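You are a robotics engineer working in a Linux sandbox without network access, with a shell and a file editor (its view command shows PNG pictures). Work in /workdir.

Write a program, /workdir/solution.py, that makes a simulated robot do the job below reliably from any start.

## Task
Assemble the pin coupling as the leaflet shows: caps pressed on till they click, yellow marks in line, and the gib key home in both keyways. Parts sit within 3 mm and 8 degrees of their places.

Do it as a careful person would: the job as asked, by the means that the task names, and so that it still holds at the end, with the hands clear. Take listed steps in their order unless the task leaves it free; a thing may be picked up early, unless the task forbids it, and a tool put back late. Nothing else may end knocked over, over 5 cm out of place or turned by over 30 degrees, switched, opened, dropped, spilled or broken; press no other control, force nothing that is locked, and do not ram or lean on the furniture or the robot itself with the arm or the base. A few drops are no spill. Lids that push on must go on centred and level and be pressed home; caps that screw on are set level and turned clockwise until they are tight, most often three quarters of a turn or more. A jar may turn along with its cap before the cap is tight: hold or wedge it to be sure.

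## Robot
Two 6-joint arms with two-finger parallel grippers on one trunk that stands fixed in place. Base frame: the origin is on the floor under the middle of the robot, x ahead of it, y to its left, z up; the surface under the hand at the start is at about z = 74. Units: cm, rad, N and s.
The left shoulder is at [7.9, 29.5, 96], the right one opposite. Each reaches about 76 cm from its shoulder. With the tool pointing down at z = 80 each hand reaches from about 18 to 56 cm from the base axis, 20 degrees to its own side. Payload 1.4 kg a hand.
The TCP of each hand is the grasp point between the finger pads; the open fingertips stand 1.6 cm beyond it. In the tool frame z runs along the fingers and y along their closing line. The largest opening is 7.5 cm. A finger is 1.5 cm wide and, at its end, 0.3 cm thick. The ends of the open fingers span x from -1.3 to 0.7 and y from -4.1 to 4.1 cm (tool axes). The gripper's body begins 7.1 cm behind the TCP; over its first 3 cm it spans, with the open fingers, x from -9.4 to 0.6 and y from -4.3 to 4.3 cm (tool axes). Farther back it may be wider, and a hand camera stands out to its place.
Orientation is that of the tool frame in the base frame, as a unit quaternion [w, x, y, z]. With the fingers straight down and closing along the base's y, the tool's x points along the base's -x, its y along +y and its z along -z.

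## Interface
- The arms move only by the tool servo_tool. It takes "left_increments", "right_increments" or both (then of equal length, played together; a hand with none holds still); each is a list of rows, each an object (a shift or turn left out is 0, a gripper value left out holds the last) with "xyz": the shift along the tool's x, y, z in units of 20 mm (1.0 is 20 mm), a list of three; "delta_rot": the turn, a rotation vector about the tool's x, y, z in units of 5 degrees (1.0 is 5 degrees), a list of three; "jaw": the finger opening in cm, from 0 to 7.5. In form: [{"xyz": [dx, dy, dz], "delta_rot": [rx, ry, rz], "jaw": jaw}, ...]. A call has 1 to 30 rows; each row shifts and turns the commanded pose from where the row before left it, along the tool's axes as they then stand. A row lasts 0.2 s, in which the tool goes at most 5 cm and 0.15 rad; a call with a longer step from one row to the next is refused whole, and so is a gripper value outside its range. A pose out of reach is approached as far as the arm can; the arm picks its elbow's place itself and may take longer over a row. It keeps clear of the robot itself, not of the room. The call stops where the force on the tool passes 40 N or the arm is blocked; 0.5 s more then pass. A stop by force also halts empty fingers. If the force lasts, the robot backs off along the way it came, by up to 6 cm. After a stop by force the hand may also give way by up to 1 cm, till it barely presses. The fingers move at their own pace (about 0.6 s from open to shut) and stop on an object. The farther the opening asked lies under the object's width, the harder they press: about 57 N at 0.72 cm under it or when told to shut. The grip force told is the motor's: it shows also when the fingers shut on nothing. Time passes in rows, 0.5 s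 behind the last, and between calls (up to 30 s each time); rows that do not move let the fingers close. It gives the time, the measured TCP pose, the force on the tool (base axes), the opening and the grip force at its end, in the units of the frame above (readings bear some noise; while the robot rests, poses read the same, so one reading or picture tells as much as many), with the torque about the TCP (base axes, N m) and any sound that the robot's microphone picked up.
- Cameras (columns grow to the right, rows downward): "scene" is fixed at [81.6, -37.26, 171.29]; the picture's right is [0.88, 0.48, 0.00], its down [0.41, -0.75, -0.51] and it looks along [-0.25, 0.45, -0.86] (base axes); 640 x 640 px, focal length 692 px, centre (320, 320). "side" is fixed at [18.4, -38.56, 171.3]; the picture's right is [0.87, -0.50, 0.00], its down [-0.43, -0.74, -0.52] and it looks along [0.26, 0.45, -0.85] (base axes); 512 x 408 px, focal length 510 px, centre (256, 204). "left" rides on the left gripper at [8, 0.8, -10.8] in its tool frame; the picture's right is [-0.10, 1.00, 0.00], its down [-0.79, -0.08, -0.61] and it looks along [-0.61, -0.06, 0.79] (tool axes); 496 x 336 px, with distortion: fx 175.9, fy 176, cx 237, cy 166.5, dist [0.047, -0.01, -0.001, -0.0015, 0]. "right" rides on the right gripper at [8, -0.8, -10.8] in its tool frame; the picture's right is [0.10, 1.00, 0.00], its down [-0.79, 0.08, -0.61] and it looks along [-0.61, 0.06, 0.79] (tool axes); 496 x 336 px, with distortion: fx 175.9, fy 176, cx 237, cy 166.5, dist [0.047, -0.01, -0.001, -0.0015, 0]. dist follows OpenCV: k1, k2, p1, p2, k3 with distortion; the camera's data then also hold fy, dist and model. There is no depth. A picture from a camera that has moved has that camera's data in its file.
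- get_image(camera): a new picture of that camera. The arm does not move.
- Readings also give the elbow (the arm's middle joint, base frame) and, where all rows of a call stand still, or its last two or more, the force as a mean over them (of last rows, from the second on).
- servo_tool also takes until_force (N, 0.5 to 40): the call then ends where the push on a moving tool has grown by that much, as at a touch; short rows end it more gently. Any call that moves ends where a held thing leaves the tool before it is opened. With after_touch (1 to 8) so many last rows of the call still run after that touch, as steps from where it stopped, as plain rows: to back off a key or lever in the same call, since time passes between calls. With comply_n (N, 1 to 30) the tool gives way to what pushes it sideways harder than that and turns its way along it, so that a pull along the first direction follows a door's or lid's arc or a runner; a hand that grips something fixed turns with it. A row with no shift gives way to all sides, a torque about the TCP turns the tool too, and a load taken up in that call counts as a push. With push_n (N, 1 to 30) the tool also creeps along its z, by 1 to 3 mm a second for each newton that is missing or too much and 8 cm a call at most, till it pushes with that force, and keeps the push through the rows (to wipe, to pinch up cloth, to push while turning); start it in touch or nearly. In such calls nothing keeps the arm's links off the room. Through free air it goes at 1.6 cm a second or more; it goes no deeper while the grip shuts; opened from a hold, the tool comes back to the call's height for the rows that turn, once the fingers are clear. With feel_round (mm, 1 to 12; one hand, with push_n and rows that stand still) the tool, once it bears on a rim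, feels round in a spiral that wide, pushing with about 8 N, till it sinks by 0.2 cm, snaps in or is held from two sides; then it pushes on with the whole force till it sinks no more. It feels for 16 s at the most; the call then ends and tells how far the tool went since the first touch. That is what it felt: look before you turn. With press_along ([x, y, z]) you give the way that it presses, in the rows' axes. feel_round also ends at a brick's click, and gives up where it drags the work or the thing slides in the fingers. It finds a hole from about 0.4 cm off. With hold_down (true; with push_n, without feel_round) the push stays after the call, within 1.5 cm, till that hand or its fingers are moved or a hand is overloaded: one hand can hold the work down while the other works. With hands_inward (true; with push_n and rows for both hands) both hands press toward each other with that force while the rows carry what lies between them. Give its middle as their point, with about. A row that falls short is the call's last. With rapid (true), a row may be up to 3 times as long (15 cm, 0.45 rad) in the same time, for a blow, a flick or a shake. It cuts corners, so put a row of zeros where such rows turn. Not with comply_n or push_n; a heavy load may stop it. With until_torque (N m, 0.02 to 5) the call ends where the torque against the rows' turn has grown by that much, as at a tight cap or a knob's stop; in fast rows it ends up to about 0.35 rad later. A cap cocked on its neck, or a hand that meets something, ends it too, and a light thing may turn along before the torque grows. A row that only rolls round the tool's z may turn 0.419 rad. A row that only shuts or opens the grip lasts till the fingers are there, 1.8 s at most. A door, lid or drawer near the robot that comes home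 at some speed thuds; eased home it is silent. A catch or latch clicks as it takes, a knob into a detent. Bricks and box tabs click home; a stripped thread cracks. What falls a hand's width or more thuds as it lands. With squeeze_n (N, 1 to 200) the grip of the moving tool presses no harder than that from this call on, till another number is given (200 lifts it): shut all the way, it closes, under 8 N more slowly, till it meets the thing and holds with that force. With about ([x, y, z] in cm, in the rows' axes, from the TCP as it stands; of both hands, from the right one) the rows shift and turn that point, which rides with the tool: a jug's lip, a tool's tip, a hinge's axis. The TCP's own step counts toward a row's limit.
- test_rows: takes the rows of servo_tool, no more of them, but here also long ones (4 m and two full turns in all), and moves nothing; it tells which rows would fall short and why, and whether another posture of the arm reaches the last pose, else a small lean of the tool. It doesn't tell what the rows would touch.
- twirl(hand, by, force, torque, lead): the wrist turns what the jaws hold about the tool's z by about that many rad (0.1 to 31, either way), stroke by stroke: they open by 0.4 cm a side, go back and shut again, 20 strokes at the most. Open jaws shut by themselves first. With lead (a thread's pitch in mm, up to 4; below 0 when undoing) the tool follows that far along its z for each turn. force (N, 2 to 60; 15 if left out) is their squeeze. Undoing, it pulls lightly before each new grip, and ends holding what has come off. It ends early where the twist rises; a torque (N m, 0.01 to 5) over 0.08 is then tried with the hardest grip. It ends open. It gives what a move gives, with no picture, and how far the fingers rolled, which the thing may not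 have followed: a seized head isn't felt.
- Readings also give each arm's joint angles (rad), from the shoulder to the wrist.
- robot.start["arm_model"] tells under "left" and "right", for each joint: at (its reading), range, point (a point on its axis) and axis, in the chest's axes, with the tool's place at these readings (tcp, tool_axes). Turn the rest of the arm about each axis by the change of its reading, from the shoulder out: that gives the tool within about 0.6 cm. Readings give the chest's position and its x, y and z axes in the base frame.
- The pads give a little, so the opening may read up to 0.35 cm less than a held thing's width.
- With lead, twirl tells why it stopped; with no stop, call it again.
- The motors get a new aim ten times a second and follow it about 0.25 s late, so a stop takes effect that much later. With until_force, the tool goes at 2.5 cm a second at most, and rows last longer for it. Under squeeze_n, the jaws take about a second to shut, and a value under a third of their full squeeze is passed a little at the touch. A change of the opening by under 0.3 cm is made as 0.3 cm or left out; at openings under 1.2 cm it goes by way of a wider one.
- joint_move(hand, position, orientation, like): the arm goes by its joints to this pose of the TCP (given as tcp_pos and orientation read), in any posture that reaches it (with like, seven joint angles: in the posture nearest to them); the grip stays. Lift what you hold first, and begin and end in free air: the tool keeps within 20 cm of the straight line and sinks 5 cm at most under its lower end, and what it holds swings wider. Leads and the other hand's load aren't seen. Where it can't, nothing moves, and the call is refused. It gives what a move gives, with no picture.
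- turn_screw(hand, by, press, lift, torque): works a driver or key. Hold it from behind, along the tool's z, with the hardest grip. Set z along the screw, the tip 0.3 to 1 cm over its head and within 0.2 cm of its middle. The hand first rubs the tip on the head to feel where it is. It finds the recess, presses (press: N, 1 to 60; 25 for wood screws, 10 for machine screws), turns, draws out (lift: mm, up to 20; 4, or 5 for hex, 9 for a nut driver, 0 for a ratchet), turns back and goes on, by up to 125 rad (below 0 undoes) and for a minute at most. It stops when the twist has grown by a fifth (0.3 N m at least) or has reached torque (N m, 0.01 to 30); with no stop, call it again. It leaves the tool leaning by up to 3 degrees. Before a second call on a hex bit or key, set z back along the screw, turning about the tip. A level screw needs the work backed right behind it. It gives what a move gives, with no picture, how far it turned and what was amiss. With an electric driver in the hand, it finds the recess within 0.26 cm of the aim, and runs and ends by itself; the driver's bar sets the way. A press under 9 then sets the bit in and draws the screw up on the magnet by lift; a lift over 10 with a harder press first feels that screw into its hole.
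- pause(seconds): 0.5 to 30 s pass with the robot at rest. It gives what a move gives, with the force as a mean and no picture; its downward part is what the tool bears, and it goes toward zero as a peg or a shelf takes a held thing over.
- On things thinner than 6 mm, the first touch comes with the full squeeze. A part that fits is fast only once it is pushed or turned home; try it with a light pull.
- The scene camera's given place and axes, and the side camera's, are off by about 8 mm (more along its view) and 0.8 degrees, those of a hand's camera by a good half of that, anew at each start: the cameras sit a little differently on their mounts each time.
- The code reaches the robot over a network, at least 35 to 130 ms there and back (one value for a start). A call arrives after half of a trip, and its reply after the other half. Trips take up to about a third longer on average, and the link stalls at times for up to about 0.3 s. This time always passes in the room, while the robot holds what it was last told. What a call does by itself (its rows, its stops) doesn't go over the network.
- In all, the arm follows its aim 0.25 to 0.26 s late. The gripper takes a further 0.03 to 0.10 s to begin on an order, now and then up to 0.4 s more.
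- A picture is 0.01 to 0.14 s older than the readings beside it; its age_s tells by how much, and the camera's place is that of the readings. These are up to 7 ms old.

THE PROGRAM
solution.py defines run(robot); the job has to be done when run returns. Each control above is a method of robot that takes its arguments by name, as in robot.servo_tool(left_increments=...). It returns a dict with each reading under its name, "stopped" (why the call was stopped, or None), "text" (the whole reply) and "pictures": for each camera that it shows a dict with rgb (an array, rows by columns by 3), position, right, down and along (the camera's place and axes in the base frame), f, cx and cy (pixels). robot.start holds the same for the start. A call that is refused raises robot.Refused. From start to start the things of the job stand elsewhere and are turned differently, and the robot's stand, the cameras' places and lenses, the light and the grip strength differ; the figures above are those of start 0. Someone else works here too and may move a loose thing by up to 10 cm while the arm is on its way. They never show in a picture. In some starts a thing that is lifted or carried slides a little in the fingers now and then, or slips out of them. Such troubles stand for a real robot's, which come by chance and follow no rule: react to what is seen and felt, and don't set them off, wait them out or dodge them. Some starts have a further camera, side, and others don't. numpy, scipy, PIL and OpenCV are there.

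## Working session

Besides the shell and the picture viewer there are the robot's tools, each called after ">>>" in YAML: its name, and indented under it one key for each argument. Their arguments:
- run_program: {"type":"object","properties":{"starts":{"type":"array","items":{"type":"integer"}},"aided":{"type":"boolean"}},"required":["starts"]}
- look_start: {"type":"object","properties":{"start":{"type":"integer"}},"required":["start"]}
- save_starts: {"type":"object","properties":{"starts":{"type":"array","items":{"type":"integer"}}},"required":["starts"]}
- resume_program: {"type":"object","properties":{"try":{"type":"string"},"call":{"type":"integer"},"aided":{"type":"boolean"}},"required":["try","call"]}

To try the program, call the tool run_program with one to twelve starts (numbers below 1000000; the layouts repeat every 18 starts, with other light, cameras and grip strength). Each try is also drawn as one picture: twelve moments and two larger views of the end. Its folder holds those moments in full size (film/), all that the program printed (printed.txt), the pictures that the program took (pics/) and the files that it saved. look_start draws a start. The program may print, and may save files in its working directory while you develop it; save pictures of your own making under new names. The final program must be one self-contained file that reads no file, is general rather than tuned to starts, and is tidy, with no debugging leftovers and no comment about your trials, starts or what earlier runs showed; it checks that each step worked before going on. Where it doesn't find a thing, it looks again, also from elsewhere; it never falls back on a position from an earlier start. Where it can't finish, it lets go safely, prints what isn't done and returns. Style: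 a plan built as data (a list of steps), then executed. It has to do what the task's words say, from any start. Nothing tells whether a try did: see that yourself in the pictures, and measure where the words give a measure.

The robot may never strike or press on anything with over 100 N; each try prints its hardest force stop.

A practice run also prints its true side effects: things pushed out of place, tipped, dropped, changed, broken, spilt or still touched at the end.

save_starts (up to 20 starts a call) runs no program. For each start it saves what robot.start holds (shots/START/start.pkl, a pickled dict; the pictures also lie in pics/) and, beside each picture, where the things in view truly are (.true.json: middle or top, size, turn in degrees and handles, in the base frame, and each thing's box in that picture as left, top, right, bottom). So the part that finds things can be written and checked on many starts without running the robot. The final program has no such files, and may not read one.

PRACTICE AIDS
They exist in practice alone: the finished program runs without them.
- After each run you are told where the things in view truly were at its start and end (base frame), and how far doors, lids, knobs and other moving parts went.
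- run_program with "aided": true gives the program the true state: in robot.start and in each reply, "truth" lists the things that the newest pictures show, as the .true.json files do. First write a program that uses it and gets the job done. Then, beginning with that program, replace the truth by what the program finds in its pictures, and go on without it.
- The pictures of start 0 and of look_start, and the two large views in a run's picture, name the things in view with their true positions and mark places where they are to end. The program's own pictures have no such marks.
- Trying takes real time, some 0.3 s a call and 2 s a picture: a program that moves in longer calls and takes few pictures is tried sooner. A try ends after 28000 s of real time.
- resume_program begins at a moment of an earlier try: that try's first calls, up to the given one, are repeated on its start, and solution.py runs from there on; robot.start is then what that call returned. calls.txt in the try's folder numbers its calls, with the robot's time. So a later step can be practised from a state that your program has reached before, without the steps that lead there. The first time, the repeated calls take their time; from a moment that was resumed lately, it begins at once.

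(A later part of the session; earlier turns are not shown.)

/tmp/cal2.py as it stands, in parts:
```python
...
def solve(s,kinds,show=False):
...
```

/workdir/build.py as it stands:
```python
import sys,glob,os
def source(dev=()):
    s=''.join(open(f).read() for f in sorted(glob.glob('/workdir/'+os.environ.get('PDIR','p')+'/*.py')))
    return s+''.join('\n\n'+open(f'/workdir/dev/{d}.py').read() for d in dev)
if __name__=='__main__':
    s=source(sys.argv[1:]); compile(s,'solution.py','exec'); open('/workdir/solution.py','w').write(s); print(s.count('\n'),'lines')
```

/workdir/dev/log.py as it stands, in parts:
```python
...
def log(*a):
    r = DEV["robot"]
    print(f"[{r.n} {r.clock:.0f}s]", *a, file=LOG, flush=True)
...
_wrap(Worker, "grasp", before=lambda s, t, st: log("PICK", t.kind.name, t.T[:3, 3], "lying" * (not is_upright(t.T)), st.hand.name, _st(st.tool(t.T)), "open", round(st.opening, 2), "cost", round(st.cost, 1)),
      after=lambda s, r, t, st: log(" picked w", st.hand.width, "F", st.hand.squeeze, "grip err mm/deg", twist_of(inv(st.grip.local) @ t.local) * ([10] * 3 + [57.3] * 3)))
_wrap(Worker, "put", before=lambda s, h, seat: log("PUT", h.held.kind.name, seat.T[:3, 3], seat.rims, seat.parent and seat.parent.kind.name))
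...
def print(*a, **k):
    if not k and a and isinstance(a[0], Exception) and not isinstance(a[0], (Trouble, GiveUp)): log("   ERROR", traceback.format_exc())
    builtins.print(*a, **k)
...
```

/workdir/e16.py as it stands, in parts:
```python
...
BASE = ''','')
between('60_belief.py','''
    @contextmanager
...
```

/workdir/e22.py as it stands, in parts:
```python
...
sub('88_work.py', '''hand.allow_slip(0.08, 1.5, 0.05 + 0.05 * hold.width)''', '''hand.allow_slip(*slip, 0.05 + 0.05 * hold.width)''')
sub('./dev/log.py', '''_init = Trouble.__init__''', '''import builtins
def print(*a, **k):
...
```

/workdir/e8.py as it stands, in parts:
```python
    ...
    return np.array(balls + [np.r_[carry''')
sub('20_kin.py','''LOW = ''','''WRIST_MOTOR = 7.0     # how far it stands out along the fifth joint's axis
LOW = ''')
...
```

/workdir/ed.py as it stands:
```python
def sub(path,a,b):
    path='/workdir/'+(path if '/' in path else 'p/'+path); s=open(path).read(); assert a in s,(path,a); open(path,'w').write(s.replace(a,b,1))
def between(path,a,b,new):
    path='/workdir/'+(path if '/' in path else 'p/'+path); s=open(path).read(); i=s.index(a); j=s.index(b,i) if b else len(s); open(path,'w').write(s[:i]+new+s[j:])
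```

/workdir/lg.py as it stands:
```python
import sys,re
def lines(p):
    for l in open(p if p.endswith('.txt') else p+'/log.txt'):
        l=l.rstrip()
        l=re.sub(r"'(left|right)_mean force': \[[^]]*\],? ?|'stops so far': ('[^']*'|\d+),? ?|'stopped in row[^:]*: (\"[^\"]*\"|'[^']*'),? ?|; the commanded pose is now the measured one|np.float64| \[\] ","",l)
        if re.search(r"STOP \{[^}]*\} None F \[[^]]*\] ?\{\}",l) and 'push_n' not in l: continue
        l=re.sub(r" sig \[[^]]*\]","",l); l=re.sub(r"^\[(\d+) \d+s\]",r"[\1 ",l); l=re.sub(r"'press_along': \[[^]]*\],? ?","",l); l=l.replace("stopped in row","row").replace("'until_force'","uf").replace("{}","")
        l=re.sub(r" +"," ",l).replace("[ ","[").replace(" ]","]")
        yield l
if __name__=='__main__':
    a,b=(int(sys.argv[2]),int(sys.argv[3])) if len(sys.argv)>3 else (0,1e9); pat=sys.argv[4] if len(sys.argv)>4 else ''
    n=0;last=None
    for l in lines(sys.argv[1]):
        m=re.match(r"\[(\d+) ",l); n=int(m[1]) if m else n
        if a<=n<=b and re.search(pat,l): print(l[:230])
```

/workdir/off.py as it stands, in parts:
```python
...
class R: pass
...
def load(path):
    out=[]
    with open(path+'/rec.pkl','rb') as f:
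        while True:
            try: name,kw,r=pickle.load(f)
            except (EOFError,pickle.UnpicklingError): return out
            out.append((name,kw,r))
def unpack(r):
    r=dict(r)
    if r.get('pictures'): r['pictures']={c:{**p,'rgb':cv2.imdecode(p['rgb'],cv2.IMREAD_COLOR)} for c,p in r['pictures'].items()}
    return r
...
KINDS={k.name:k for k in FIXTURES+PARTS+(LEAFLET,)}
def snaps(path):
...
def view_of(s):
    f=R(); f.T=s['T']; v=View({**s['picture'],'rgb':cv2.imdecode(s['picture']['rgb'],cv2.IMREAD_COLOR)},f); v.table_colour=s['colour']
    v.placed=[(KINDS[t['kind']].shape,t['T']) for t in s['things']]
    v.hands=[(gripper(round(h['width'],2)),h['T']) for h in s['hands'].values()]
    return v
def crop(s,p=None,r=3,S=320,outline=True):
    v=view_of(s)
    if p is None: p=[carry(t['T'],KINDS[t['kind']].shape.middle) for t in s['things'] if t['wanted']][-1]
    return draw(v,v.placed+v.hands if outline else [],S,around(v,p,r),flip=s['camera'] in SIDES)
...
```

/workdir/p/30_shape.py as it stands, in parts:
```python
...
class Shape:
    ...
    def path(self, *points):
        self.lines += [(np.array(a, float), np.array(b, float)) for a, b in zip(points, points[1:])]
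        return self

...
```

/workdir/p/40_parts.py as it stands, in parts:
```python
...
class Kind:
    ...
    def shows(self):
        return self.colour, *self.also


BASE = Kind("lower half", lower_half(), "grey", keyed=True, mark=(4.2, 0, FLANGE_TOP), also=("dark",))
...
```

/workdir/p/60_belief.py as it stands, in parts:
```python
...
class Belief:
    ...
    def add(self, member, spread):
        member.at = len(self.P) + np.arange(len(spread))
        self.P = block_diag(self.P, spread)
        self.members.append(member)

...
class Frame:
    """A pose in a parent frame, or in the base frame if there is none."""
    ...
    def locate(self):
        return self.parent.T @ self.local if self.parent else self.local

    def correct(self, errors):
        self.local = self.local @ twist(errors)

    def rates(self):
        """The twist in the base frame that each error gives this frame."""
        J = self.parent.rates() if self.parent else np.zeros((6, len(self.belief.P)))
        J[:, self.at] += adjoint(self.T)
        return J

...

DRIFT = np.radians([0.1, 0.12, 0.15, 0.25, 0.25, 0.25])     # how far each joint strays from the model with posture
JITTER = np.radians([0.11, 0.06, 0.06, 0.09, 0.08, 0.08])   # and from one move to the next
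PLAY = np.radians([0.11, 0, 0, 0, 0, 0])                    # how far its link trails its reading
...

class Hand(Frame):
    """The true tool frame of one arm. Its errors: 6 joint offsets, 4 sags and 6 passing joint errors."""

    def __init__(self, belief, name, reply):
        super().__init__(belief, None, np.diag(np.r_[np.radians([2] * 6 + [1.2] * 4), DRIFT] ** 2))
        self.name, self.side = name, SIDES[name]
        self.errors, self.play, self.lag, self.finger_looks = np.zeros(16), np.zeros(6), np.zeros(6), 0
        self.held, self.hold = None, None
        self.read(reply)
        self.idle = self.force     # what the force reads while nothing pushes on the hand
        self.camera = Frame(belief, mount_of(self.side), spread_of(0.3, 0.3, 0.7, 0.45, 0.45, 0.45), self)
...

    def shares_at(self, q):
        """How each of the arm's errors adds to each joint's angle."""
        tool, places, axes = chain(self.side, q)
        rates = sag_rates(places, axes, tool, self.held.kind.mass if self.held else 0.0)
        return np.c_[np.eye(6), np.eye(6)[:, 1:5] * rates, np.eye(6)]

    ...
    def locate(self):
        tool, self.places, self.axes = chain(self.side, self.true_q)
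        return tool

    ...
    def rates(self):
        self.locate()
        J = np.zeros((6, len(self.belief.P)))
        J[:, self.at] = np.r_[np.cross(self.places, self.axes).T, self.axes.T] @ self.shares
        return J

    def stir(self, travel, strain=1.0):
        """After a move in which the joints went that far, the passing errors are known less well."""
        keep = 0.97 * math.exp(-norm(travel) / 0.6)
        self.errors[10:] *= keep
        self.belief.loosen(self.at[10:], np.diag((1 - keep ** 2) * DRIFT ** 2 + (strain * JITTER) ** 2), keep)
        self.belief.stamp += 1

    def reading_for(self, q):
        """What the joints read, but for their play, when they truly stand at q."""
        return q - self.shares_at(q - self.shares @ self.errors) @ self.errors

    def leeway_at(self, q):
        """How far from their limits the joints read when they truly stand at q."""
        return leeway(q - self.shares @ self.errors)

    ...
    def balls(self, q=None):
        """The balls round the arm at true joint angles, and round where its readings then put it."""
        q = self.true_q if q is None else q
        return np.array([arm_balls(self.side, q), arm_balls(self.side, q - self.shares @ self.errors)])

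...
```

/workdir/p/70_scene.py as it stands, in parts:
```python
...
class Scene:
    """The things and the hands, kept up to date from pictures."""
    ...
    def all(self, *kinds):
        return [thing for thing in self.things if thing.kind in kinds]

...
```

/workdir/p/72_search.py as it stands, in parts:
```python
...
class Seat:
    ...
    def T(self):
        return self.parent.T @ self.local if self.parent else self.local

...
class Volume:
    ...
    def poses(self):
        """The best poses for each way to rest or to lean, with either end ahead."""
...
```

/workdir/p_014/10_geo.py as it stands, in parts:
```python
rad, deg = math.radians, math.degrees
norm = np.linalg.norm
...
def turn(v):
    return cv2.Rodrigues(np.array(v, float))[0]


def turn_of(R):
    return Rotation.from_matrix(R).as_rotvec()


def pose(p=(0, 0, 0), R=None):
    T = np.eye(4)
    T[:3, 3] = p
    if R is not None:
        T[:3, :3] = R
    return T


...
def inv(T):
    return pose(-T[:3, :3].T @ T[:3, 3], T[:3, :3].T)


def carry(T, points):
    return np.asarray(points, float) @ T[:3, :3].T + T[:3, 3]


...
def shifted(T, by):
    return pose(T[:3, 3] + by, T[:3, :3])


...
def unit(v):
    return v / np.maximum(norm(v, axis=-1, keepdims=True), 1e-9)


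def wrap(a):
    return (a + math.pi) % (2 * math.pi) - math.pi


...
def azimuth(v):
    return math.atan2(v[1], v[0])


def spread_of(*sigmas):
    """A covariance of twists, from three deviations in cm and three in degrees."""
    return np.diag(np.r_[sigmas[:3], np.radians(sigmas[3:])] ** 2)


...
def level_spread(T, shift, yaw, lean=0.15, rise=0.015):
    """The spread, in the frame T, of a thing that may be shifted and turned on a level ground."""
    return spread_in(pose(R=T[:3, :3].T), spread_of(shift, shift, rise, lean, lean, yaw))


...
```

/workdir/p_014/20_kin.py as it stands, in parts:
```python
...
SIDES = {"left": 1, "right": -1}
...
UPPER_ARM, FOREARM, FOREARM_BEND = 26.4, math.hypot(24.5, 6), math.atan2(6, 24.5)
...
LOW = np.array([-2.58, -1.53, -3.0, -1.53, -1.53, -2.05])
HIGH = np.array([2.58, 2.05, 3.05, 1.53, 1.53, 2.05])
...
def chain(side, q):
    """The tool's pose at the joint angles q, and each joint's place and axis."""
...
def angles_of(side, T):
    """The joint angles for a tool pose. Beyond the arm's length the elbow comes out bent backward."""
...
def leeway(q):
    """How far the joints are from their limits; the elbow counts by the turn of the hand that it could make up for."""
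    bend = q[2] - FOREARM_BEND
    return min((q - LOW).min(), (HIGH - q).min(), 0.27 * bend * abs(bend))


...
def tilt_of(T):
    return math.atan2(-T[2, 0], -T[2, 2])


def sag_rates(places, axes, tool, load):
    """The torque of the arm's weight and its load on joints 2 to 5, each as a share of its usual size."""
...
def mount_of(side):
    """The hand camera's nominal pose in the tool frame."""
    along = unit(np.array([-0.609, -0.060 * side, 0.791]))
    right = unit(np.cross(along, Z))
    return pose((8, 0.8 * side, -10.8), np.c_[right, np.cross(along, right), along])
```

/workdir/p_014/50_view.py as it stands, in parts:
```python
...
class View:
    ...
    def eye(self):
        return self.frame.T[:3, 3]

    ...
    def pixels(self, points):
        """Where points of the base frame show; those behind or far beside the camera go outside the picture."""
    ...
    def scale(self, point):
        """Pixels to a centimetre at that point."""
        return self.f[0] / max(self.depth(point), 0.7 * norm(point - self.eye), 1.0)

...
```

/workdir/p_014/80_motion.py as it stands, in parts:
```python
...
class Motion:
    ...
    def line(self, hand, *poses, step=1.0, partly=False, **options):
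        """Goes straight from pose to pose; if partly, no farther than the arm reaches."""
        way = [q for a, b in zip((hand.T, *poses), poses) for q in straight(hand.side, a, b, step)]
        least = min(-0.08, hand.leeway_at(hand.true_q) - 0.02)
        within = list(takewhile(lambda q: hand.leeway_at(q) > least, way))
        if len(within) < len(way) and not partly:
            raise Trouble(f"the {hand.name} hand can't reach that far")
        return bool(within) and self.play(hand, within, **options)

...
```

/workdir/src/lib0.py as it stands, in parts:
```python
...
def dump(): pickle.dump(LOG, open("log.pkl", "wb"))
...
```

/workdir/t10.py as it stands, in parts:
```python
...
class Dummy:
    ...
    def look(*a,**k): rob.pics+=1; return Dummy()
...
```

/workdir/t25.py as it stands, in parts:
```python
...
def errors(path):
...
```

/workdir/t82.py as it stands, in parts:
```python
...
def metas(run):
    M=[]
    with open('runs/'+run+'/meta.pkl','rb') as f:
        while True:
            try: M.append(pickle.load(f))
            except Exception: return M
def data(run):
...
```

```bash
cd /workdir && cat > t83.py <<'EOF'
"fit error models to true hand poses"
from t82 import *
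import glob,os
if not os.path.exists('v/poses.pkl'):
    A={}
    for run in sorted(glob.glob('runs/01[45]_*')):
        D=data(run[5:])
        if D: A[run[5:]]=D
    pickle.dump(A,open('v/poses.pkl','wb'))
A=pickle.load(open('v/poses.pkl','rb'))
def design(s,q,parts):
    tool,places,axes=chain(s,q); p=tool[:3,3]; J=np.r_[np.cross(axes,p-places).T,axes.T]; R=tool[:3,:3]; cols=[];pri=[]
    for c in parts:
        if c=='j': cols.append(J); pri+=[rad(2.5)]*6
        if c=='s': cols.append(J[:,1:5]*sag_rates(places,axes,tool,0)); pri+=[rad(1.2)]*4
        if c=='w': cols.append(np.r_[np.eye(3),np.zeros((3,3))]); pri+=[1]*3
        if c=='t': cols.append(np.r_[R,np.zeros((3,3))]); pri+=[1]*3
        if c=='r': cols.append(np.r_[np.zeros((3,3)),R]); pri+=[rad(3)]*3
        if c=='R': cols.append(np.r_[np.zeros((3,3)),np.eye(3)]); pri+=[rad(3)]*3
        if c=='o': cols.append(np.r_[0*J[:3],J[3:]]); pri+=[rad(2.5)]*6
        if c=='p': cols.append(np.r_[J[:3],0*J[3:]]); pri+=[rad(1.5)]*6
        if c=='S': cols.append(np.r_[0*J[:3],J[3:]][:,1:5]*sag_rates(places,axes,tool,0)); pri+=[rad(1.2)]*4
        if c=='P': cols.append(np.r_[J[:3],0*J[3:]][:,1:5]*sag_rates(places,axes,tool,0)); pri+=[rad(1.2)]*4
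    return np.hstack(cols),np.array(pri)
W=np.array([1/.1]*3+[1/rad(.3)]*3)
def fit(s,d,parts):
    X=[];y=[]
    for q,T,*_ in d:
        M,pri=design(s,q,parts); T0=chain(s,q)[0]; X.append(M*W[:,None]); y.append(W*np.r_[(T-T0)[:3,3],turn_of(T[:3,:3]@T0[:3,:3].T)])
    X,y=np.vstack(X),np.concatenate(y); b=np.linalg.solve(X.T@X+np.diag(pri**-2),X.T@y); r=(y-X@b).reshape(-1,6)/W
    return b,np.sqrt((r[:,:3]**2).mean())*10,deg(np.sqrt((r[:,3:]**2).mean()))
if __name__=='__main__':
  for parts in sys.argv[1:]:
    r=np.array([fit(SIDES[n],d,parts)[1:] for D in A.values() for n,d in D.items() if len(d)>40])
    print(parts,len(r),'mm/deg mean',r.mean(0),'worst',r.max(0))
EOF
python3 t83.py tr trwR js jsw jst jswt opSP opSPw opSPwt
```

```text
tr 34 mm/deg mean [2.58 0.91] worst [7.24 2.58]
trwR 34 mm/deg mean [1.64 0.36] worst [3.79 0.74]
js 34 mm/deg mean [1.53 0.24] worst [3.57 0.51]
jsw 34 mm/deg mean [0.83 0.16] worst [1.32 0.23]
jst 34 mm/deg mean [1.47 0.23] worst [3.54 0.51]
jswt 34 mm/deg mean [0.8  0.16] worst [1.27 0.23]
opSP 34 mm/deg mean [1.36 0.15] worst [3.19 0.22]
opSPw 34 mm/deg mean [0.77 0.15] worst [1.25 0.22]
opSPwt 34 mm/deg mean [0.76 0.15] worst [1.2  0.22]
```

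```bash
cd /workdir && cat > t84.py <<'EOF'
from t83 import *
rows=[]
for run,D in A.items():
    st=load('runs/'+run)[0][2]
    for n,d in D.items():
        if len(d)<=40: continue
        s=SIDES[n]; b=fit(s,d,'jsw')[0]; w,x,y,z=st[n+'_orientation']; q0=angles_of(s,pose(st[n+'_tcp_pos'],Rotation.from_quat([x,y,z,w]).as_matrix()))
        e0=design(s,q0,'jsw')[0]@b; rows.append((s,b,q0,e0))
        if len(rows)<13: print(run,n[0],'w',b[10:],'err at start',e0[:3],np.degrees(e0[3:]).round(1),'off',np.degrees(b[:10]).round(1))
for s in (1,-1):
    R_=[r for r in rows if r[0]==s]
    print(s,'w mean/sd',np.mean([r[1][10:] for r in R_],0),np.std([r[1][10:] for r in R_],0),'start err',np.mean([r[3][:3] for r in R_],0),np.std([r[3][:3] for r in R_],0))
    print('  offsets',np.degrees(np.mean([r[1][:10] for r in R_],0)).round(1),np.degrees(np.std([r[1][:10] for r in R_],0)).round(1))
    from scipy.optimize import least_squares
    f=lambda q:np.concatenate([(design(s,q,'jsw')[0]@r[1])[:3] for r in R_]); o=least_squares(f,R_[0][2]); print('  best nominal',o.x,chain(s,o.x)[0][:3,3],deg(tilt_of(chain(s,o.x)[0])),'rms',np.sqrt((o.fun.reshape(-1,3)**2).mean(0)))
EOF
python3 t84.py
```

```text
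014_start73 l w [-0.23  0.22  0.32] err at start [0.01 0.31 0.27] [ 1.2 -0.6  1.4] off [-0.3 -0.8  0.6 -1.3  0.6  1.7  0.5 -0.1  0.3  0.8]
014_start74 r w [ 1.74 -0.17  0.05] err at start [-0.1  -0.4   0.17] [-1.7  3.9 -1.1] off [ 0.4 -0.8  0.7  3.5 -1.5 -1.5  0.5  0.2  0.   0.5]
014_start76 r w [ 0.35 -0.4   0.39] err at start [ 0.08 -0.08  0.27] [ 0.6  1.1 -3.6] off [-0.2  0.1  0.2  0.6  0.8 -3.4  0.2 -0.1  0.3  0.8]
014_start77 r w [1.46 0.02 0.13] err at start [ 0.31 -0.78  0.15] [-2.1  2.4  0.9] off [ 0.2 -0.3  0.4  2.7 -0.7  0.7  0.2  0.2  0.5  0.6]
014_start78 l w [ 0.61 -0.31  0.14] err at start [0.06 0.43 0.31] [ 2.3  0.7 -4.4] off [-0.6 -0.9  0.4  1.4  2.  -3.8  0.7 -0.3  0.1  0.7]
014_start78 r w [ 0.37 -0.29  0.24] err at start [ 0.09 -0.07  0.46] [-0.2  0.9 -1.6] off [ 0.3 -0.4  0.6  1.1 -0.7 -1.9  0.6 -0.9  0.5  0.6]
014_start79 r w [ 2.14 -0.37 -0.04] err at start [-0.06 -0.85  0.25] [-0.6  5.1 -0.3] off [-0.2 -0.6  0.3  4.8  0.9 -0.1  0.4  0.3  0.4  0.6]
014_start81 l w [-0.31 -0.35  0.39] err at start [-0.2   0.51  0.48] [ 2.4  0.9 -4.8] off [-0.8 -0.3  0.2 -1.   2.3 -4.   0.4 -0.2  0.3  0.4]
014_start81 r w [ 0.15 -0.07  0.41] err at start [-0.1  -0.02  0.12] [ 0.6  0.8 -1.6] off [-0.5  0.6 -0.4  0.2  0.3 -1.2 -0.2  0.7  0.1  1. ]
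014_start83 r w [-1.19  0.05  0.41] err at start [-0.3  -0.63  0.2 ] [-2.2 -2.2 -1.7] off [ 0.  -0.4  0.3 -3.2 -0.6 -1.7  0.3  0.   0.2  0.7]
014_start84 l w [0.66 0.05 0.23] err at start [0.19 0.32 0.18] [2.  0.5 1.3] off [-0.5 -0.6  0.7  0.8  1.7  1.7  0.4 -0.2  0.4  0.7]
014_start85 l w [-0.36  0.17  0.42] err at start [0.1  0.02 0.24] [-0.3 -1.4 -0.6] off [-0.1 -0.7  0.9 -1.6  0.1 -0.4  0.5 -0.5  0.3  0.9]
1 w mean/sd [-0.06  0.04  0.37] [0.66 0.25 0.14] start err [0.09 0.32 0.27] [0.2  0.43 0.09]
  offsets [-0.2 -0.3  0.3 -0.5  0.9 -0.4  0.3 -0.1  0.4  0.8] [0.3 0.4 0.3 1.7 1.2 2.3 0.2 0.2 0.1 0.2]
  best nominal [ 0.05  1.24  0.64  1.26 -0.1  -0.12] [53.86 31.36 78.61] 0.8344574490486005 rms [0.09 0.17 0.08]
-1 w mean/sd [ 0.48 -0.13  0.24] [0.99 0.17 0.15] start err [ 0.05 -0.45  0.26] [0.16 0.4  0.09]
  offsets [ 0.  -0.1  0.1  1.1 -0.4 -0.5  0.2 -0.   0.4  0.8] [0.4 0.4 0.4 2.3 1.1 1.7 0.2 0.3 0.1 0.3]
  best nominal [-0.1   1.01  0.7   1.36 -0.06  0.01] [ 52.25 -35.74  88.09] 3.447657505400218 rms [0.1  0.17 0.12]
```

```bash
cd /workdir && python3 - <<'EOF'
from ed import *
sub('./t83.py',"        if c=='t':","""        if c=='x': cols.append(np.r_[X,0,0,0][:,None]); pri+=[1]
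        if c=='z': cols.append(np.r_[Z,0,0,0][:,None]); pri+=[1]
        if c=='y': cols.append(np.r_[Y,0,0,0][:,None]); pri+=[1]
        if c=='a': cols.append(np.r_[turn(q[0]*Z)@X,0,0,0][:,None]); pri+=[1]
        if c=='f': cols.append(np.r_[unit(places[3]-places[2]),0,0,0][:,None]); pri+=[1]
        if c=='u': cols.append(np.r_[unit(places[2]-places[1]),0,0,0][:,None]); pri+=[1]
        if c=='l': cols.append(np.r_[unit(places[4]-places[3]),0,0,0][:,None]); pri+=[1]
        if c=='g': cols.append(np.r_[unit(axes[4]),0,0,0][:,None]); pri+=[1]
        if c=='t':""")
EOF
python3 t83.py jsx jsa jsf jsu jsl jsg jsxz jsaz jsxyz jsxaz jsxyzafulg jxyz
```

```text
jsx 34 mm/deg mean [0.91 0.17] worst [1.33 0.24]
jsa 34 mm/deg mean [1.35 0.21] worst [3.01 0.39]
jsf 34 mm/deg mean [1.47 0.22] worst [3.37 0.43]
jsu 34 mm/deg mean [1.38 0.22] worst [3.05 0.48]
jsl 34 mm/deg mean [1.51 0.23] worst [3.56 0.51]
jsg 34 mm/deg mean [1.45 0.22] worst [3.26 0.46]
jsxz 34 mm/deg mean [0.88 0.17] worst [1.33 0.24]
jsaz 34 mm/deg mean [1.35 0.21] worst [3.01 0.39]
jsxyz 34 mm/deg mean [0.83 0.16] worst [1.32 0.23]
jsxaz 34 mm/deg mean [0.87 0.16] worst [1.22 0.24]
jsxyzafulg 34 mm/deg mean [0.79 0.16] worst [1.2  0.22]
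jxyz 34 mm/deg mean [0.93 0.18] worst [1.34 0.27]
```

```bash
cd /workdir && python3 - <<'EOF'
from t83 import *
B=[];s_=[]
for run,D in A.items():
    for n,d in D.items():
        if len(d)>40: B.append(fit(SIDES[n],d,'jsw')[0]); s_.append(SIDES[n])
B=np.array(B); E=np.degrees(B[:,:10]); w=B[:,10:]
print('mean',E.mean(0),'sd',E.std(0))
for k,cols in ((0,[3]),(0,[1,2,3]),(1,[0]),(1,[0,4,5]),(2,[3]),(2,[1,2,3])):
    M=np.c_[E[:,cols],np.ones(len(E))]; c=np.linalg.lstsq(M,w[:,k],rcond=None)[0]; print('xyz'[k],cols,c,'res %.2f'%(w[:,k]-M@c).std(),'raw %.2f'%w[:,k].std())
EOF
cat t68.py rp.py; grep -n "\.errors\|\.shares\|hand\.q\b\|\.q\b" p/*.py dev/*.py | grep -v "^p/60" | cut -c1-170
```

```text
mean [-0.1  -0.19  0.17  0.38  0.17 -0.49  0.28 -0.05  0.39  0.82] sd [0.38 0.43 0.4  2.2  1.28 1.96 0.2  0.29 0.12 0.27]
x [3] [0.4  0.09] res 0.19 raw 0.90
x [1, 2, 3] [0.3  0.64 0.42 0.03] res 0.10 raw 0.90
y [0] [ 0.27 -0.03] res 0.20 raw 0.22
y [0, 4, 5] [-0.02 -0.05  0.07 -0.02] res 0.15 raw 0.22
z [3] [-0.06  0.32] res 0.10 raw 0.16
z [1, 2, 3] [ 0.31  0.23 -0.06  0.34] res 0.06 raw 0.16
"replay a run with the present program as far as it stays in step; show errors"
import sys,rp,io
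from build import source
for run in sys.argv[1:]:
    ns=rp.replay('runs/'+run,10**9,src=source(['rec','log'])); ns['go']()
    print(run,ns['ROBOT'].n); print(''.join(l[:220]+'\n' for l in ns['LOG'].getvalue().split('\n')[-6:]))
"replay(path) -> namespace of that run's own program; ns['go']() plays it"
import sys,pickle,io
import numpy as np,cv2
class End(Exception): pass
class Replay:
    class Refused(Exception): pass
    def __init__(s,path,upto=10**9):
        s.f=open(path+'/rec.pkl','rb'); s.n=0; s.clock=0; s.upto=upto; s.start=s.next('start',{}); s.n=0
    def next(s,want,kw):
        try: name,k,r=pickle.load(s.f)
        except (EOFError,pickle.UnpicklingError): raise End()
        s.n+=1
        if s.n>s.upto: raise End()
        if name!=want or (name=='get_image' and k!=kw): print('DIVERGED at',s.n,name,k if name=='get_image' else '',want); raise End()
        if 'refused' in r: raise s.Refused(r['refused'])
        r=dict(r); s.clock=r.get('clock',s.clock); s.kw=k
        if r.get('pictures'): r['pictures']={c:{**p,'rgb':cv2.imdecode(p['rgb'],cv2.IMREAD_COLOR)} for c,p in r['pictures'].items()}
        s.last=r
        return r
    def __getattr__(s,name): return lambda **kw: s.next(name,kw)
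def replay(path,upto=10**9,quiet=True,src=None):
    ns={'OFFLINE':True,'__name__':'sol'}
    import types; m=types.ModuleType('sol'); m.__dict__.update(ns); sys.modules['sol']=m; ns=m.__dict__
    exec(compile(src or open(path+'/solution.py').read(),path+'/solution.py','exec'),ns)
    if quiet: ns['LOG']=io.StringIO(); ns['print']=lambda *a,**k:None
    rob=ns['ROBOT']=Replay(path,upto)
    def go():
        try: ns['run'](rob)
        except End: pass
    ns['go']=go
    return ns
def snapshots(path,upto=10**9):
    "what each look had: picture, camera pose, things, hands"
    ns=replay(path,upto); out=[]; look=ns['Scene'].look; rob=ns['ROBOT']
    def hook(S,camera,*wanted,**k):
        before={id(t):t.T.copy() for t in S.things}
        v=look(S,camera,*wanted,**k); p=dict(rob.last['pictures'][camera]); p['rgb']=cv2.imencode('.png',p['rgb'])[1]
        out.append(dict(n=rob.n,camera=camera,picture=p,T=v.frame.T.copy(),colour=v.table_colour,truth=rob.last.get('truth'),
            things=[dict(kind=t.kind.name,T=t.T.copy(),before=before.get(id(t)),state=t.state,wanted=t in wanted,id=id(t),doubt=t.doubt(v.frame),fit=(v.seen[t].seen,v.seen[t].rate,v.seen[t].surprise) if t in v.seen else None) for t in S.things],
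            hands={n:dict(T=h.T.copy(),q=h.q.copy(),true_q=h.true_q.copy(),width=h.width,play=h.play.copy(),errors=h.errors.copy(),held=h.held and id(h.held),force=h.force) for n,h in S.hands.items()}))
        return v
    ns['Scene'].look=hook; ns['go']()
    pickle.dump(out,open(path+'/snap.pkl','wb'))
if __name__=='__main__':
    for p in sys.argv[1:]: snapshots(p); print(p,'ok')
p/80_motion.py:54:        before = hand.q
p/80_motion.py:62:        hand.play = trailing(hand.play, [before, hand.q], PLAY)
p/80_motion.py:63:        hand.lag = np.where(abs(hand.q - before) > TAKE_UP, np.sign(hand.q - before) * LAG, hand.lag)
p/80_motion.py:64:        hand.stir(hand.q - before, 3 if reply["stopped"] or "push_n" in options else 1)
p/80_motion.py:74:        readings, aims = [hand.q], [hand.q + lag]
p/80_motion.py:85:        hand.play, hand.lag = trailing(first[0], readings[:-1] + [hand.q], PLAY), trailing(first[1], aims, LAG)
dev/snap.py:9:            hands={n: dict(T=h.T.copy(), q=h.q.copy(), true_q=h.true_q.copy(), width=h.width, play=h.play.copy(), errors=h.errors.copy(), held=h.held and id
```

```bash
cd /workdir && cp -r p p_015 && cat > e23.py <<'EOF'
from ed import *
between('60_belief.py', 'DRIFT = np.radians(', 'JITTER =', '''OFFSETS = np.radians([0.6, 0.6, 0.6, 2.5, 2.0, 2.5])        # how far each joint may be from its motor's angle
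SAGS = np.radians([0.3, 0.0, 0.4, 0.8])                     # how far joints 2 to 5 give under their usual load
DRIFT = np.radians([0.1, 0.12, 0.15, 0.25, 0.25, 0.25])     # how far each joint strays from the model with posture
''')
between('60_belief.py', '''

class Hand(Frame):''', '''    def shares_at''', '''
# The robot tells the tool's place with a fixed shift, which makes up for the offsets in its usual posture.
SHIFT, SHIFT_RATES = (0, 0, 0.3), np.degrees([[0, 0.3, 0.6, 0.42, 0, 0], [0] * 6, [0, 0.3, 0.23, -0.06, 0, 0]])


class Hand(Frame):
    """The true tool frame of one arm. Its errors: a shift, 6 joint offsets, 4 sags and 6 passing joint errors."""

    def __init__(self, belief, name, reply):
        sizes = np.diag(np.r_[0.25, 0.3, 0.2, OFFSETS, np.radians([0.5] * 4), DRIFT])
        sizes[:3, 3:9] = SHIFT_RATES * OFFSETS
        super().__init__(belief, None, sizes @ sizes.T)
        self.name, self.side = name, SIDES[name]
        self.errors, self.play, self.lag = np.r_[SHIFT, np.zeros(6), SAGS, np.zeros(6)], np.zeros(6), np.zeros(6)
        self.held, self.hold, self.finger_looks = None, None, 0
        self.read(reply)
        self.idle = self.force     # what the force reads while nothing pushes on the hand
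        self.camera = Frame(belief, mount_of(self.side), spread_of(0.3, 0.3, 0.7, 0.45, 0.45, 0.45), self)

    def read(self, reply):
        w, x, y, z = reply[self.name + "_orientation"]
        self.told = pose(reply[self.name + "_tcp_pos"], Rotation.from_quat([x, y, z, w]).as_matrix())
        self.width, self.force = reply[self.name + "_grip_width"], np.array(reply[self.name + "_ft_force"])
        self.correct(0.0)
        self.shares = self.shares_at(self.q)
        self.belief.stamp += 1

    def correct(self, errors):
        self.errors = self.errors + errors
        self.q = angles_of(self.side, shifted(self.told, self.errors[:3]))     # of the motors

''')
sub('60_belief.py', "return np.c_[np.eye(6), np.eye(6)[:, 1:5] * rates, np.eye(6)]", "return np.c_[np.zeros((6, 3)), np.eye(6), np.eye(6)[:, 1:5] * rates, np.eye(6)]")
sub('60_belief.py', '''    def correct(self, errors):
        self.errors = self.errors + errors

    def rates(self):
        self.locate()''', '''    def rates(self):
        self.locate()''')
sub('60_belief.py', '''self.axes.T] @ self.shares
''', '''self.axes.T] @ self.shares
        J[:3, self.at[:3]] = np.eye(3)
''')
sub('60_belief.py', "self.errors[10:] *= keep", "self.errors[-6:] *= keep")
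sub('60_belief.py', "self.at[10:]", "self.at[-6:]")
sub('60_belief.py', '"""What the joints read, but for their play, when they truly stand at q."""', '"""Where the motors stand, but for their play, when the joints truly stand at q."""')
sub('60_belief.py', '"""How far from their limits the joints read when they truly stand at q."""\n        return leeway(q - self.shares @ self.errors)', '"""How far the joints and their motors are from their limits when the joints truly stand at q."""\n        return min(leeway(q - self.shares @ self.errors), (HIGH - q).min() + 0.03, (q - LOW).min() + 0.03)')
sub('60_belief.py', "and round where its readings then put it", "and round where its motors then put it")
sub('./dev/log.py', '"F", st.hand.squeeze, ', '')
EOF
python3 e23.py; grep -n "squeeze" p/*.py | cut -c1-120
cat > t85.py <<'EOF'
"passive replay: how well does the arm model predict the base in the hand cameras?"
from t82 import *
def passive(run,upto):
    rec=load('runs/'+run); M={m['n']:m for m in metas(run)}; r=R(); r.start=unpack(rec[0][2]); S=Scene(r); D=data(run)
    up=[t for _,_,r_ in rec[::-1] for t in (r_.get('truth') or []) if t['name'].startswith('upper')][0]; B=np.round(up['centre'][:2])
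    n0=min(n for n,m in M.items() if sum(t['kind'].endswith('rack') for t in m['things'])>=2)
    for t in M[n0+2 if n0+2 in M else n0]['things']:
        if t['kind'] in('lower half','pin rack','washer rack','key rack'): S.add(KINDS[t['kind']],t['T'],level_spread(t['T'],1.5,2))
    base=S.all(BASE)[0]; out=[]
    for i,(name,kw,rep) in enumerate(rec[:upto]):
        if name=='servo_tool' and 'refused' not in rep:
            hand=S.hands[[n for n in SIDES if n+'_increments' in kw][0]]; before=hand.q
            for h in S.hands.values(): h.read(rep)
            hand.stir(hand.q-before,3 if rep['stopped'] or 'push_n' in kw else 1)
        if name=='get_image' and i in M:
            m=M[i]; c=kw['camera']
            for n,h in S.hands.items(): h.play=m['hands'][n]['play']
            if c in SIDES and m['hands'][c]['held'] and i>n0+60 and i%2: continue
            r.get_image=lambda camera:unpack(rep); a=inv(base.T)@S.hands[c].T if c in SIDES else None
            h=S.hands.get(c); fl=h and h.finger_looks
            if h and m['hands'][c]['held']: h.finger_looks=99
            v=S.look(c)
            if h and m['hands'][c]['held']: h.finger_looks=fl
            if h and base in v.seen and v.seen[base].rate>.6 and norm(v.eye-base.T[:3,3])<35:
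                d=(inv(base.T)@h.T-a)[:3,3]; out.append((i,norm(d)*10,v.seen[base].surprise))
    o=np.array(out); late=o[12:]
    print(run,len(o),'early step %.1f'%np.sqrt((o[4:12,1]**2).mean()),'late step rms %.2f p95 %.2f'%(np.sqrt((late[:,1]**2).mean()),np.percentile(late[:,1],95)),'surprise %.1f'%late[:,2].mean(),'base err',base.T[:2,3]-B,'yaw %.1f'%deg(wrap(azimuth(base.T[:3,0])-math.pi)),flush=True)
for run in sys.argv[1:]: passive(run,420)
EOF
head -7 off.py; sed -n 55,66p off.py
R="015_start92 015_start105 015_start100 014_start74 014_start78"; (PDIR=p_015 python3 t85.py $R > /tmp/a.txt 2>&1 & python3 t85.py $R > /tmp/b.txt 2>&1; wait); tail -6 /tmp/a.txt; tail -6 /tmp/b.txt
```

```text
p/40_parts.py:114:    squeeze: float = 200
p/40_parts.py:141:              holds=(Hold(2.2, (0, 0, 0.9), 0.55), Hold(1.6, (0, 0, 0.8), 0.7, (), cost=3.0, endwise=T
p/40_parts.py:143:           holds=(Hold(1.6, (0, 0, 0.65), 0.42), Hold(1.1, (0, 0, 0.55), 0.6, (), cost=3.0, endwise=Tr
p/88_work.py:73:            self.motion.jaw(hand, 0, squeeze_n=kind.squeeze)
import sys,pickle,json,time
sys.path.insert(0,'/workdir')
from build import source
from tools import sheet
exec(compile(source(),'solution.py','exec'))
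open('/workdir/v/solution.py','w').write(source())
np.set_printoptions(precision=2,suppress=True,linewidth=200)
def load(path):
    out=[]
    with open(path+'/rec.pkl','rb') as f:
        while True:
            try: name,kw,r=pickle.load(f)
            except (EOFError,pickle.UnpicklingError): return out
            out.append((name,kw,r))
def unpack(r):
    r=dict(r)
    if r.get('pictures'): r['pictures']={c:{**p,'rgb':cv2.imdecode(p['rgb'],cv2.IMREAD_COLOR)} for c,p in r['pictures'].items()}
    return r
class Fake:
015_start92 121 early step 1.0 late step rms 1.33 p95 2.39 surprise 2.7 base err [-0.78 -0.98] yaw -1.6
015_start105 108 early step 1.5 late step rms 1.48 p95 3.10 surprise 2.6 base err [-0.45 -2.24] yaw -2.4
015_start100 100 early step 0.9 late step rms 1.20 p95 2.26 surprise 1.5 base err [-0.36 -0.96] yaw -1.2
014_start74 71 early step 1.0 late step rms 1.32 p95 2.02 surprise 2.0 base err [-0.86 -0.95] yaw -1.6
014_start78 78 early step 1.4 late step rms 1.17 p95 2.37 surprise 1.3 base err [-0.66  0.4 ] yaw 0.1
015_start92 121 early step 0.9 late step rms 1.15 p95 1.93 surprise 2.6 base err [-0.    0.11] yaw -0.0
015_start105 109 early step 1.4 late step rms 1.49 p95 2.89 surprise 2.6 base err [-0.06 -0.48] yaw -0.0
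015_start100 100 early step 1.0 late step rms 1.07 p95 2.07 surprise 1.3 base err [-0.09 -0.  ] yaw 0.0
014_start74 70 early step 1.0 late step rms 1.07 p95 1.92 surprise 1.6 base err [ 0.18 -0.03] yaw -0.2
014_start78 80 early step 1.4 late step rms 1.26 p95 2.56 surprise 1.4 base err [0.01 0.16] yaw -0.0
```

```bash
cd /workdir && cat > e24.py <<'EOF'
from ed import *
sub('20_kin.py', '''    bend = q[2] - FOREARM_BEND
    return min((q - LOW).min(), (HIGH - q).min(), 0.27 * bend * abs(bend))''', '''    return min((q - LOW).min(), (HIGH - q).min(), 0.3 * (q[2] - FOREARM_BEND - 0.2))''')
sub('80_motion.py', "least = min(-0.08, hand.leeway_at(hand.true_q) - 0.02)", "least = min(-0.035, hand.leeway_at(hand.true_q) - 0.005)")
EOF
python3 e24.py; for s in 90 91 92 93 94 95 98 99; do echo "== $s"; n=$(grep -n "LAY gib" runs/015_start$s/log.txt | head -1 | sed -E 's/.*\[([0-9]+) [0-9]+s\].*/\1/'); python3 lg.py runs/015_start$s $n 2000 "FOUND|INSPECTED|FAILED|PICK|PUT|LAYFAIL" | sed 's/array//g' | tail -n +3 | cut -c1-125 | head -9; done
```

```text
== 90
[881 FOUND ('shaft', ([27.97, 54.33, 75.]), 'axis', ([-0.01, -1. , -0.]), 0.76, [0.53, None, None])
[881 FOUND ('gib key', ([22.91, -24.03, 74.3]), 'axis', ([-0.82, -0.58, -0.]), 0.9, [None, 0.5, None])
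[887 INSPECTED None
[976 FAILED gib key no gib key can be found or reached
== 91
[708 FAILED gib key Traceback (most recent call last):
== 92
[1025 FOUND ('gib key', ([19.86, -59.99, 74.3]), 'axis', ([0.05, 1. , 0.]), 0.81, [0.45, None, None])
[1031 INSPECTED None
[1038 FOUND ('gib key', ([26.16, -70.24, 74.3]), 'axis', ([1. , -0.02, -0.]), 0.79, [None, None, None])
[1040 INSPECTED None
[1071 FOUND ('cap', ([62.7 , -10.85, 74.72]), 'axis', ([-0.86, -0.12, 0.5]), 1.08, [None, None, 0.43])
[1121 FOUND ('pin', ([91.36, -47.7 , 74.73]), 'axis', ([0.98, -0.16, -0.15]), 0.77, [None, None, None])
[1121 FAILED gib key no gib key can be found or reached
== 93
[1090 PUT gib key [55.45 -4.27 74.25] () None
[1192 FAILED gib key no gib key can be found or reached
== 94
== 95
[806 PICK gib key [44.11 14.89 74.55] left tilt 31 head -89 open 2.0 cost 0.5
[817 PUT gib key [44.13 7.51 74.25] () None
[833 FOUND ('shaft', ([56.93, -3.66, 75.9]), 'axis', ([0.12, 0.92, 0.37]), 1.15, [0.65, None, None])
[857 FOUND ('pin', ([45.66, 8.83, 74.72]), 'axis', ([0.92, 0.37, -0.15]), 1.09, [None, None, None])
[881 FOUND ('pin', ([45.44, 8.86, 74.72]), 'axis', ([0.9 , 0.4 , -0.15]), 1.15, [None, None, None])
[905 FOUND ('shaft', ([85.76, 30.13, 74.99]), 'axis', ([-0.2 , 0.98, -0.]), 0.82, [None, None, None])
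[905 FOUND ('shaft', ([85.84, 23.35, 74.99]), 'axis', ([0.08, 1. , -0.]), 0.8, [None, None, None])
[905 FOUND ('washer', ([43.6 , 21.33, 76.19]), 'axis', ([0., -0., 1.]), 0.97, [0.47, None, None])
[905 FAILED gib key no gib key can be found or reached
== 98
[793 FOUND ('pin', ([45.98, 22.82, 74.72]), 'axis', ([0.46, 0.87, -0.15]), 0.9, [None, 0.28, None])
[817 FOUND ('pin', ([44.56, -2.02, 74.72]), 'axis', ([-0.2 , -0.97, -0.15]), 1.19, [None, None, 0.26])
[817 FOUND ('centring piece', ([35.67, 19.47, 76.27]), 'axis', ([0., 0., 1.]), 1.05, [None, None, None])
[867 FOUND ('shaft', ([87.65, -61.45, 74.99]), 'axis', ([-0.12, 0.99, -0.]), 0.87, [None, None, 0.48])
[867 FAILED gib key no gib key can be found or reached
== 99
[930 FOUND ('gib key', ([26.85, -12.6 , 74.3]), 'axis', ([0.01, -1. , -0.]), 0.83, [None, 0.48, None])
[930 FOUND ('gib key', ([26.73, -17.54, 74.3]), 'axis', ([0.09, 1. , -0.]), 0.86, [None, 0.49, None])
[937 INSPECTED None
[948 FOUND ('gib key', ([27.37, 14.06, 74.3]), 'axis', ([-0.03, -1. , 0.]), 0.75, [0.43, None, 0.74])
[948 FOUND ('gib key', ([26.35, -37.34, 74.3]), 'axis', ([-0.1, 1. , 0.]), 1.01, [None, None, None])
[954 INSPECTED None
[971 INSPECTED None
[978 FOUND ('gib key', ([60.9 , -52.85, 74.3]), 'axis', ([0.2 , 0.98, -0.]), 0.98, [None, None, None])
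[978 FOUND ('gib key', ([59.56, -57.5 , 74.3]), 'axis', ([0.26, 0.97, -0.]), 1.23, [None, None, None])Traceback (most recent call last):
  File "/workdir/lg.py", line 11, in <module>
    a,b=(int(sys.argv[2]),int(sys.argv[3])) if len(sys.argv)>3 else (0,1e9); pat=sys.argv[4] if len(sys.argv)>4 else ''
                          ~~~^^^^^^^^^^^^^
ValueError: invalid literal for int() with base 10: 'FOUND|INSPECTED|FAILED|PICK|PUT|LAYFAIL'
```

```bash
cd /workdir && python3 lg.py runs/015_start91 700 2000 | tail -8; cat cap.py t71.py; cat > t86.py <<'EOF'
"crops round a true thing in the pictures of a call range"
from t82 import *
ims=[]
for spec in sys.argv[2:]:
    run,a,b=spec.split(':'); S=[s for s in snaps('runs/015_start'+run) if int(a)<=s['n']<=int(b)]
    tr=[t for s in S for t in s['truth'] or [] if t['name'].startswith(sys.argv[1])][-1]; up=[t for _,_,r in load('runs/015_start'+run)[::-1] for t in (r.get('truth') or []) if t['name'].startswith('upper')][0]
    c=[]
    for s in S:
        bT=[t for t in s['things'] if t['kind']=='lower half'][0]['T']; p=carry(bT@inv(pose(np.r_[np.round(up['centre'][:2]),74.],turn(math.pi*Z))),tr['centre']); v=view_of(s)
        if v.shows(v.pixels(p)): c.append((v.scale(p),crop(s,p,4,200,False)))
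    ims+=[x[1] for x in sorted(c,key=lambda x:-x[0])[:6]]
cv2.imwrite('v/a.png',np.vstack([np.hstack([cv2.resize(np.array(x),(200,200)) for x in ims[i:i+6]]) for i in range(0,len(ims)-5,6)])[...,::-1])
EOF
python3 t86.py gib 90:860:976 92:1000:1121 98:770:867 99:910:980
```

```text
 File "solution.py", line 1503, in anyhow
 volumes = [Volume(self, kind, ray.mean((0, 1)), ground) for ground, ray in rays.items() if np.max(self.votes(kind, ray)) > LEAST_FILL]
 ~~~~~~^^^^^^^^^^^^^^^^^^^^^^^^^^^^^^^^^^^^^^
 File "solution.py", line 1317, in __init__
 self.votes = search.votes(kind, grid.reshape(-1, 45, 3)).reshape(grid.shape[:3])
 ^^^^^^^^^^^^^^^^^^^^^^^^^^^^^^^^^^^^^^^^^^^^^^^^^^^
AttributeError: 'float' object has no attribute 'reshape'

"cap.py RUN step a b : replay from that step's saved state; dump scene and views of every search between calls a and b"
import sys,glob,pickle,rp,io
def dumper(ns,f):
    shared=dict(ns['_SHARED']); shared.update({n:ns[n] for n in ('View','Fit','Shape','Hull','Drum','Outline')})
    ids={id(v):k for k,v in shared.items()}; ids[id(ns['DEV']['robot'])]='robot'
    p=pickle.Pickler(f); p.persistent_id=lambda o: ids.get(id(o)); return p
def from_step(run,step,upto=10**9,src=None):
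    path=glob.glob(f'runs/{run}/state_*_{step}.pkl')[0]; n=int(path.split('state_')[1].split('_')[0])
    ns=rp.replay('runs/'+run,upto,src=src); rob=ns['ROBOT']; ns['DEV']['robot']=rob
    for _ in range(n): pickle.load(rob.f)
    rob.n=n; worker,done=ns['load_state'](open(path,'rb'))
    def go():
        try:
            names=[s.name.replace(' ','') for s in ns['PLAN']]
            for s in ns['PLAN'][names.index(step):]: ns['carry_out'](worker,s,done)
        except rp.End: pass
    return ns,worker,go
if __name__=='__main__':
    run,step,a,b=sys.argv[1],sys.argv[2],int(sys.argv[3]),int(sys.argv[4])
    ns,worker,go=from_step(run,step,b); f0=ns['Search'].find_all
    def hook(s):
        n=ns['ROBOT'].n
        if n>=a:
            with open(f'v/search_{run}_{n}.pkl','wb') as f: dumper(ns,f).dump((s.scene,s.views))
            print('saved',n,len(s.views))
        f0(s)
    ns['Search'].find_all=hook; go()
"t71 PKL... : find_all on a dumped search; show tumbled candidates"
from off import *
V='-v' in sys.argv; ims=[]; tags=[]
def d(kind,T): return f"{carry(T,kind.shape.middle)} tilt {deg(angle_between(T[:3,2],Z)):.0f} yaw {deg(azimuth(T[:3,2])):.0f}"
tb=Search.anyhow; ft=Search.fitted; fl=Volume.fill; last={}
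def hook(s,view,kind,uv,up):
    last.clear(); last['on']=1; t=time.time(); rr=tb(s,view,kind,uv,up); r=max(rr+[NOTHING],key=first); rows=last.get('rows',[]); 
    if V and rows and r[0]>.75 and r[2][2,2]<.99:
        print('  spot',s.views.index(view),kind.name,'%.1fs'%(time.time()-t),'-> %.2f'%r[0])
        for row in sorted(rows,key=lambda s:-float(s.split()[-3])-float(s.split()[-5])+float(s.split()[-1]))[:4]: print('     ',row)
    last.clear(); return rr
def fill(s,m,R,*a):
    r=fl(s,m,R,*a)
    if len(m)==1: last[R.tobytes()]=max(r[0],last.get(R.tobytes(),-9))
    return r
def fitted(s,kind,T,*a):
    r=ft(s,kind,T,*a)
    if last: last.setdefault('rows',[]).append(f"{d(kind,T)} fill {last.get(T[None,:3,:3].tobytes(),9):.2f} merit {r[0]:.2f} rar {rarity(kind,T):.2f}")
    return r
Search.anyhow,Search.fitted,Volume.fill=hook,fitted,fill
for path in sys.argv[1:]:
    if path[0]=='-': continue
    S,views=load_pk(path); S.empty=[]; S.upset='search_' in path
    for t in S.things: t.checked=True
    t0=time.time(); Search(S,views).find_all(); print(path,'%.0fs'%(time.time()-t0),'lacks',[k.name for k in S.lacks(PARTS)])
    for t in S.things:
        if not t.checked and t.kind.holds:
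            print('  =>',t.kind.name,d(t.kind,t.T),'%.2f'%t.merit)
            for v in sorted([v for v in views if v.shows(v.pixels(t.middle))],key=lambda v:-v.scale(t.middle))[:4]:
                ims.append(draw(v,[(t.kind.shape,t.T)],160,around(v,t.middle,t.kind.shape.radius+1.2),blockers=S.placed())); tags.append(path[-10:-4])
if ims: sheet(ims,'v/a.png',8,tags)
```

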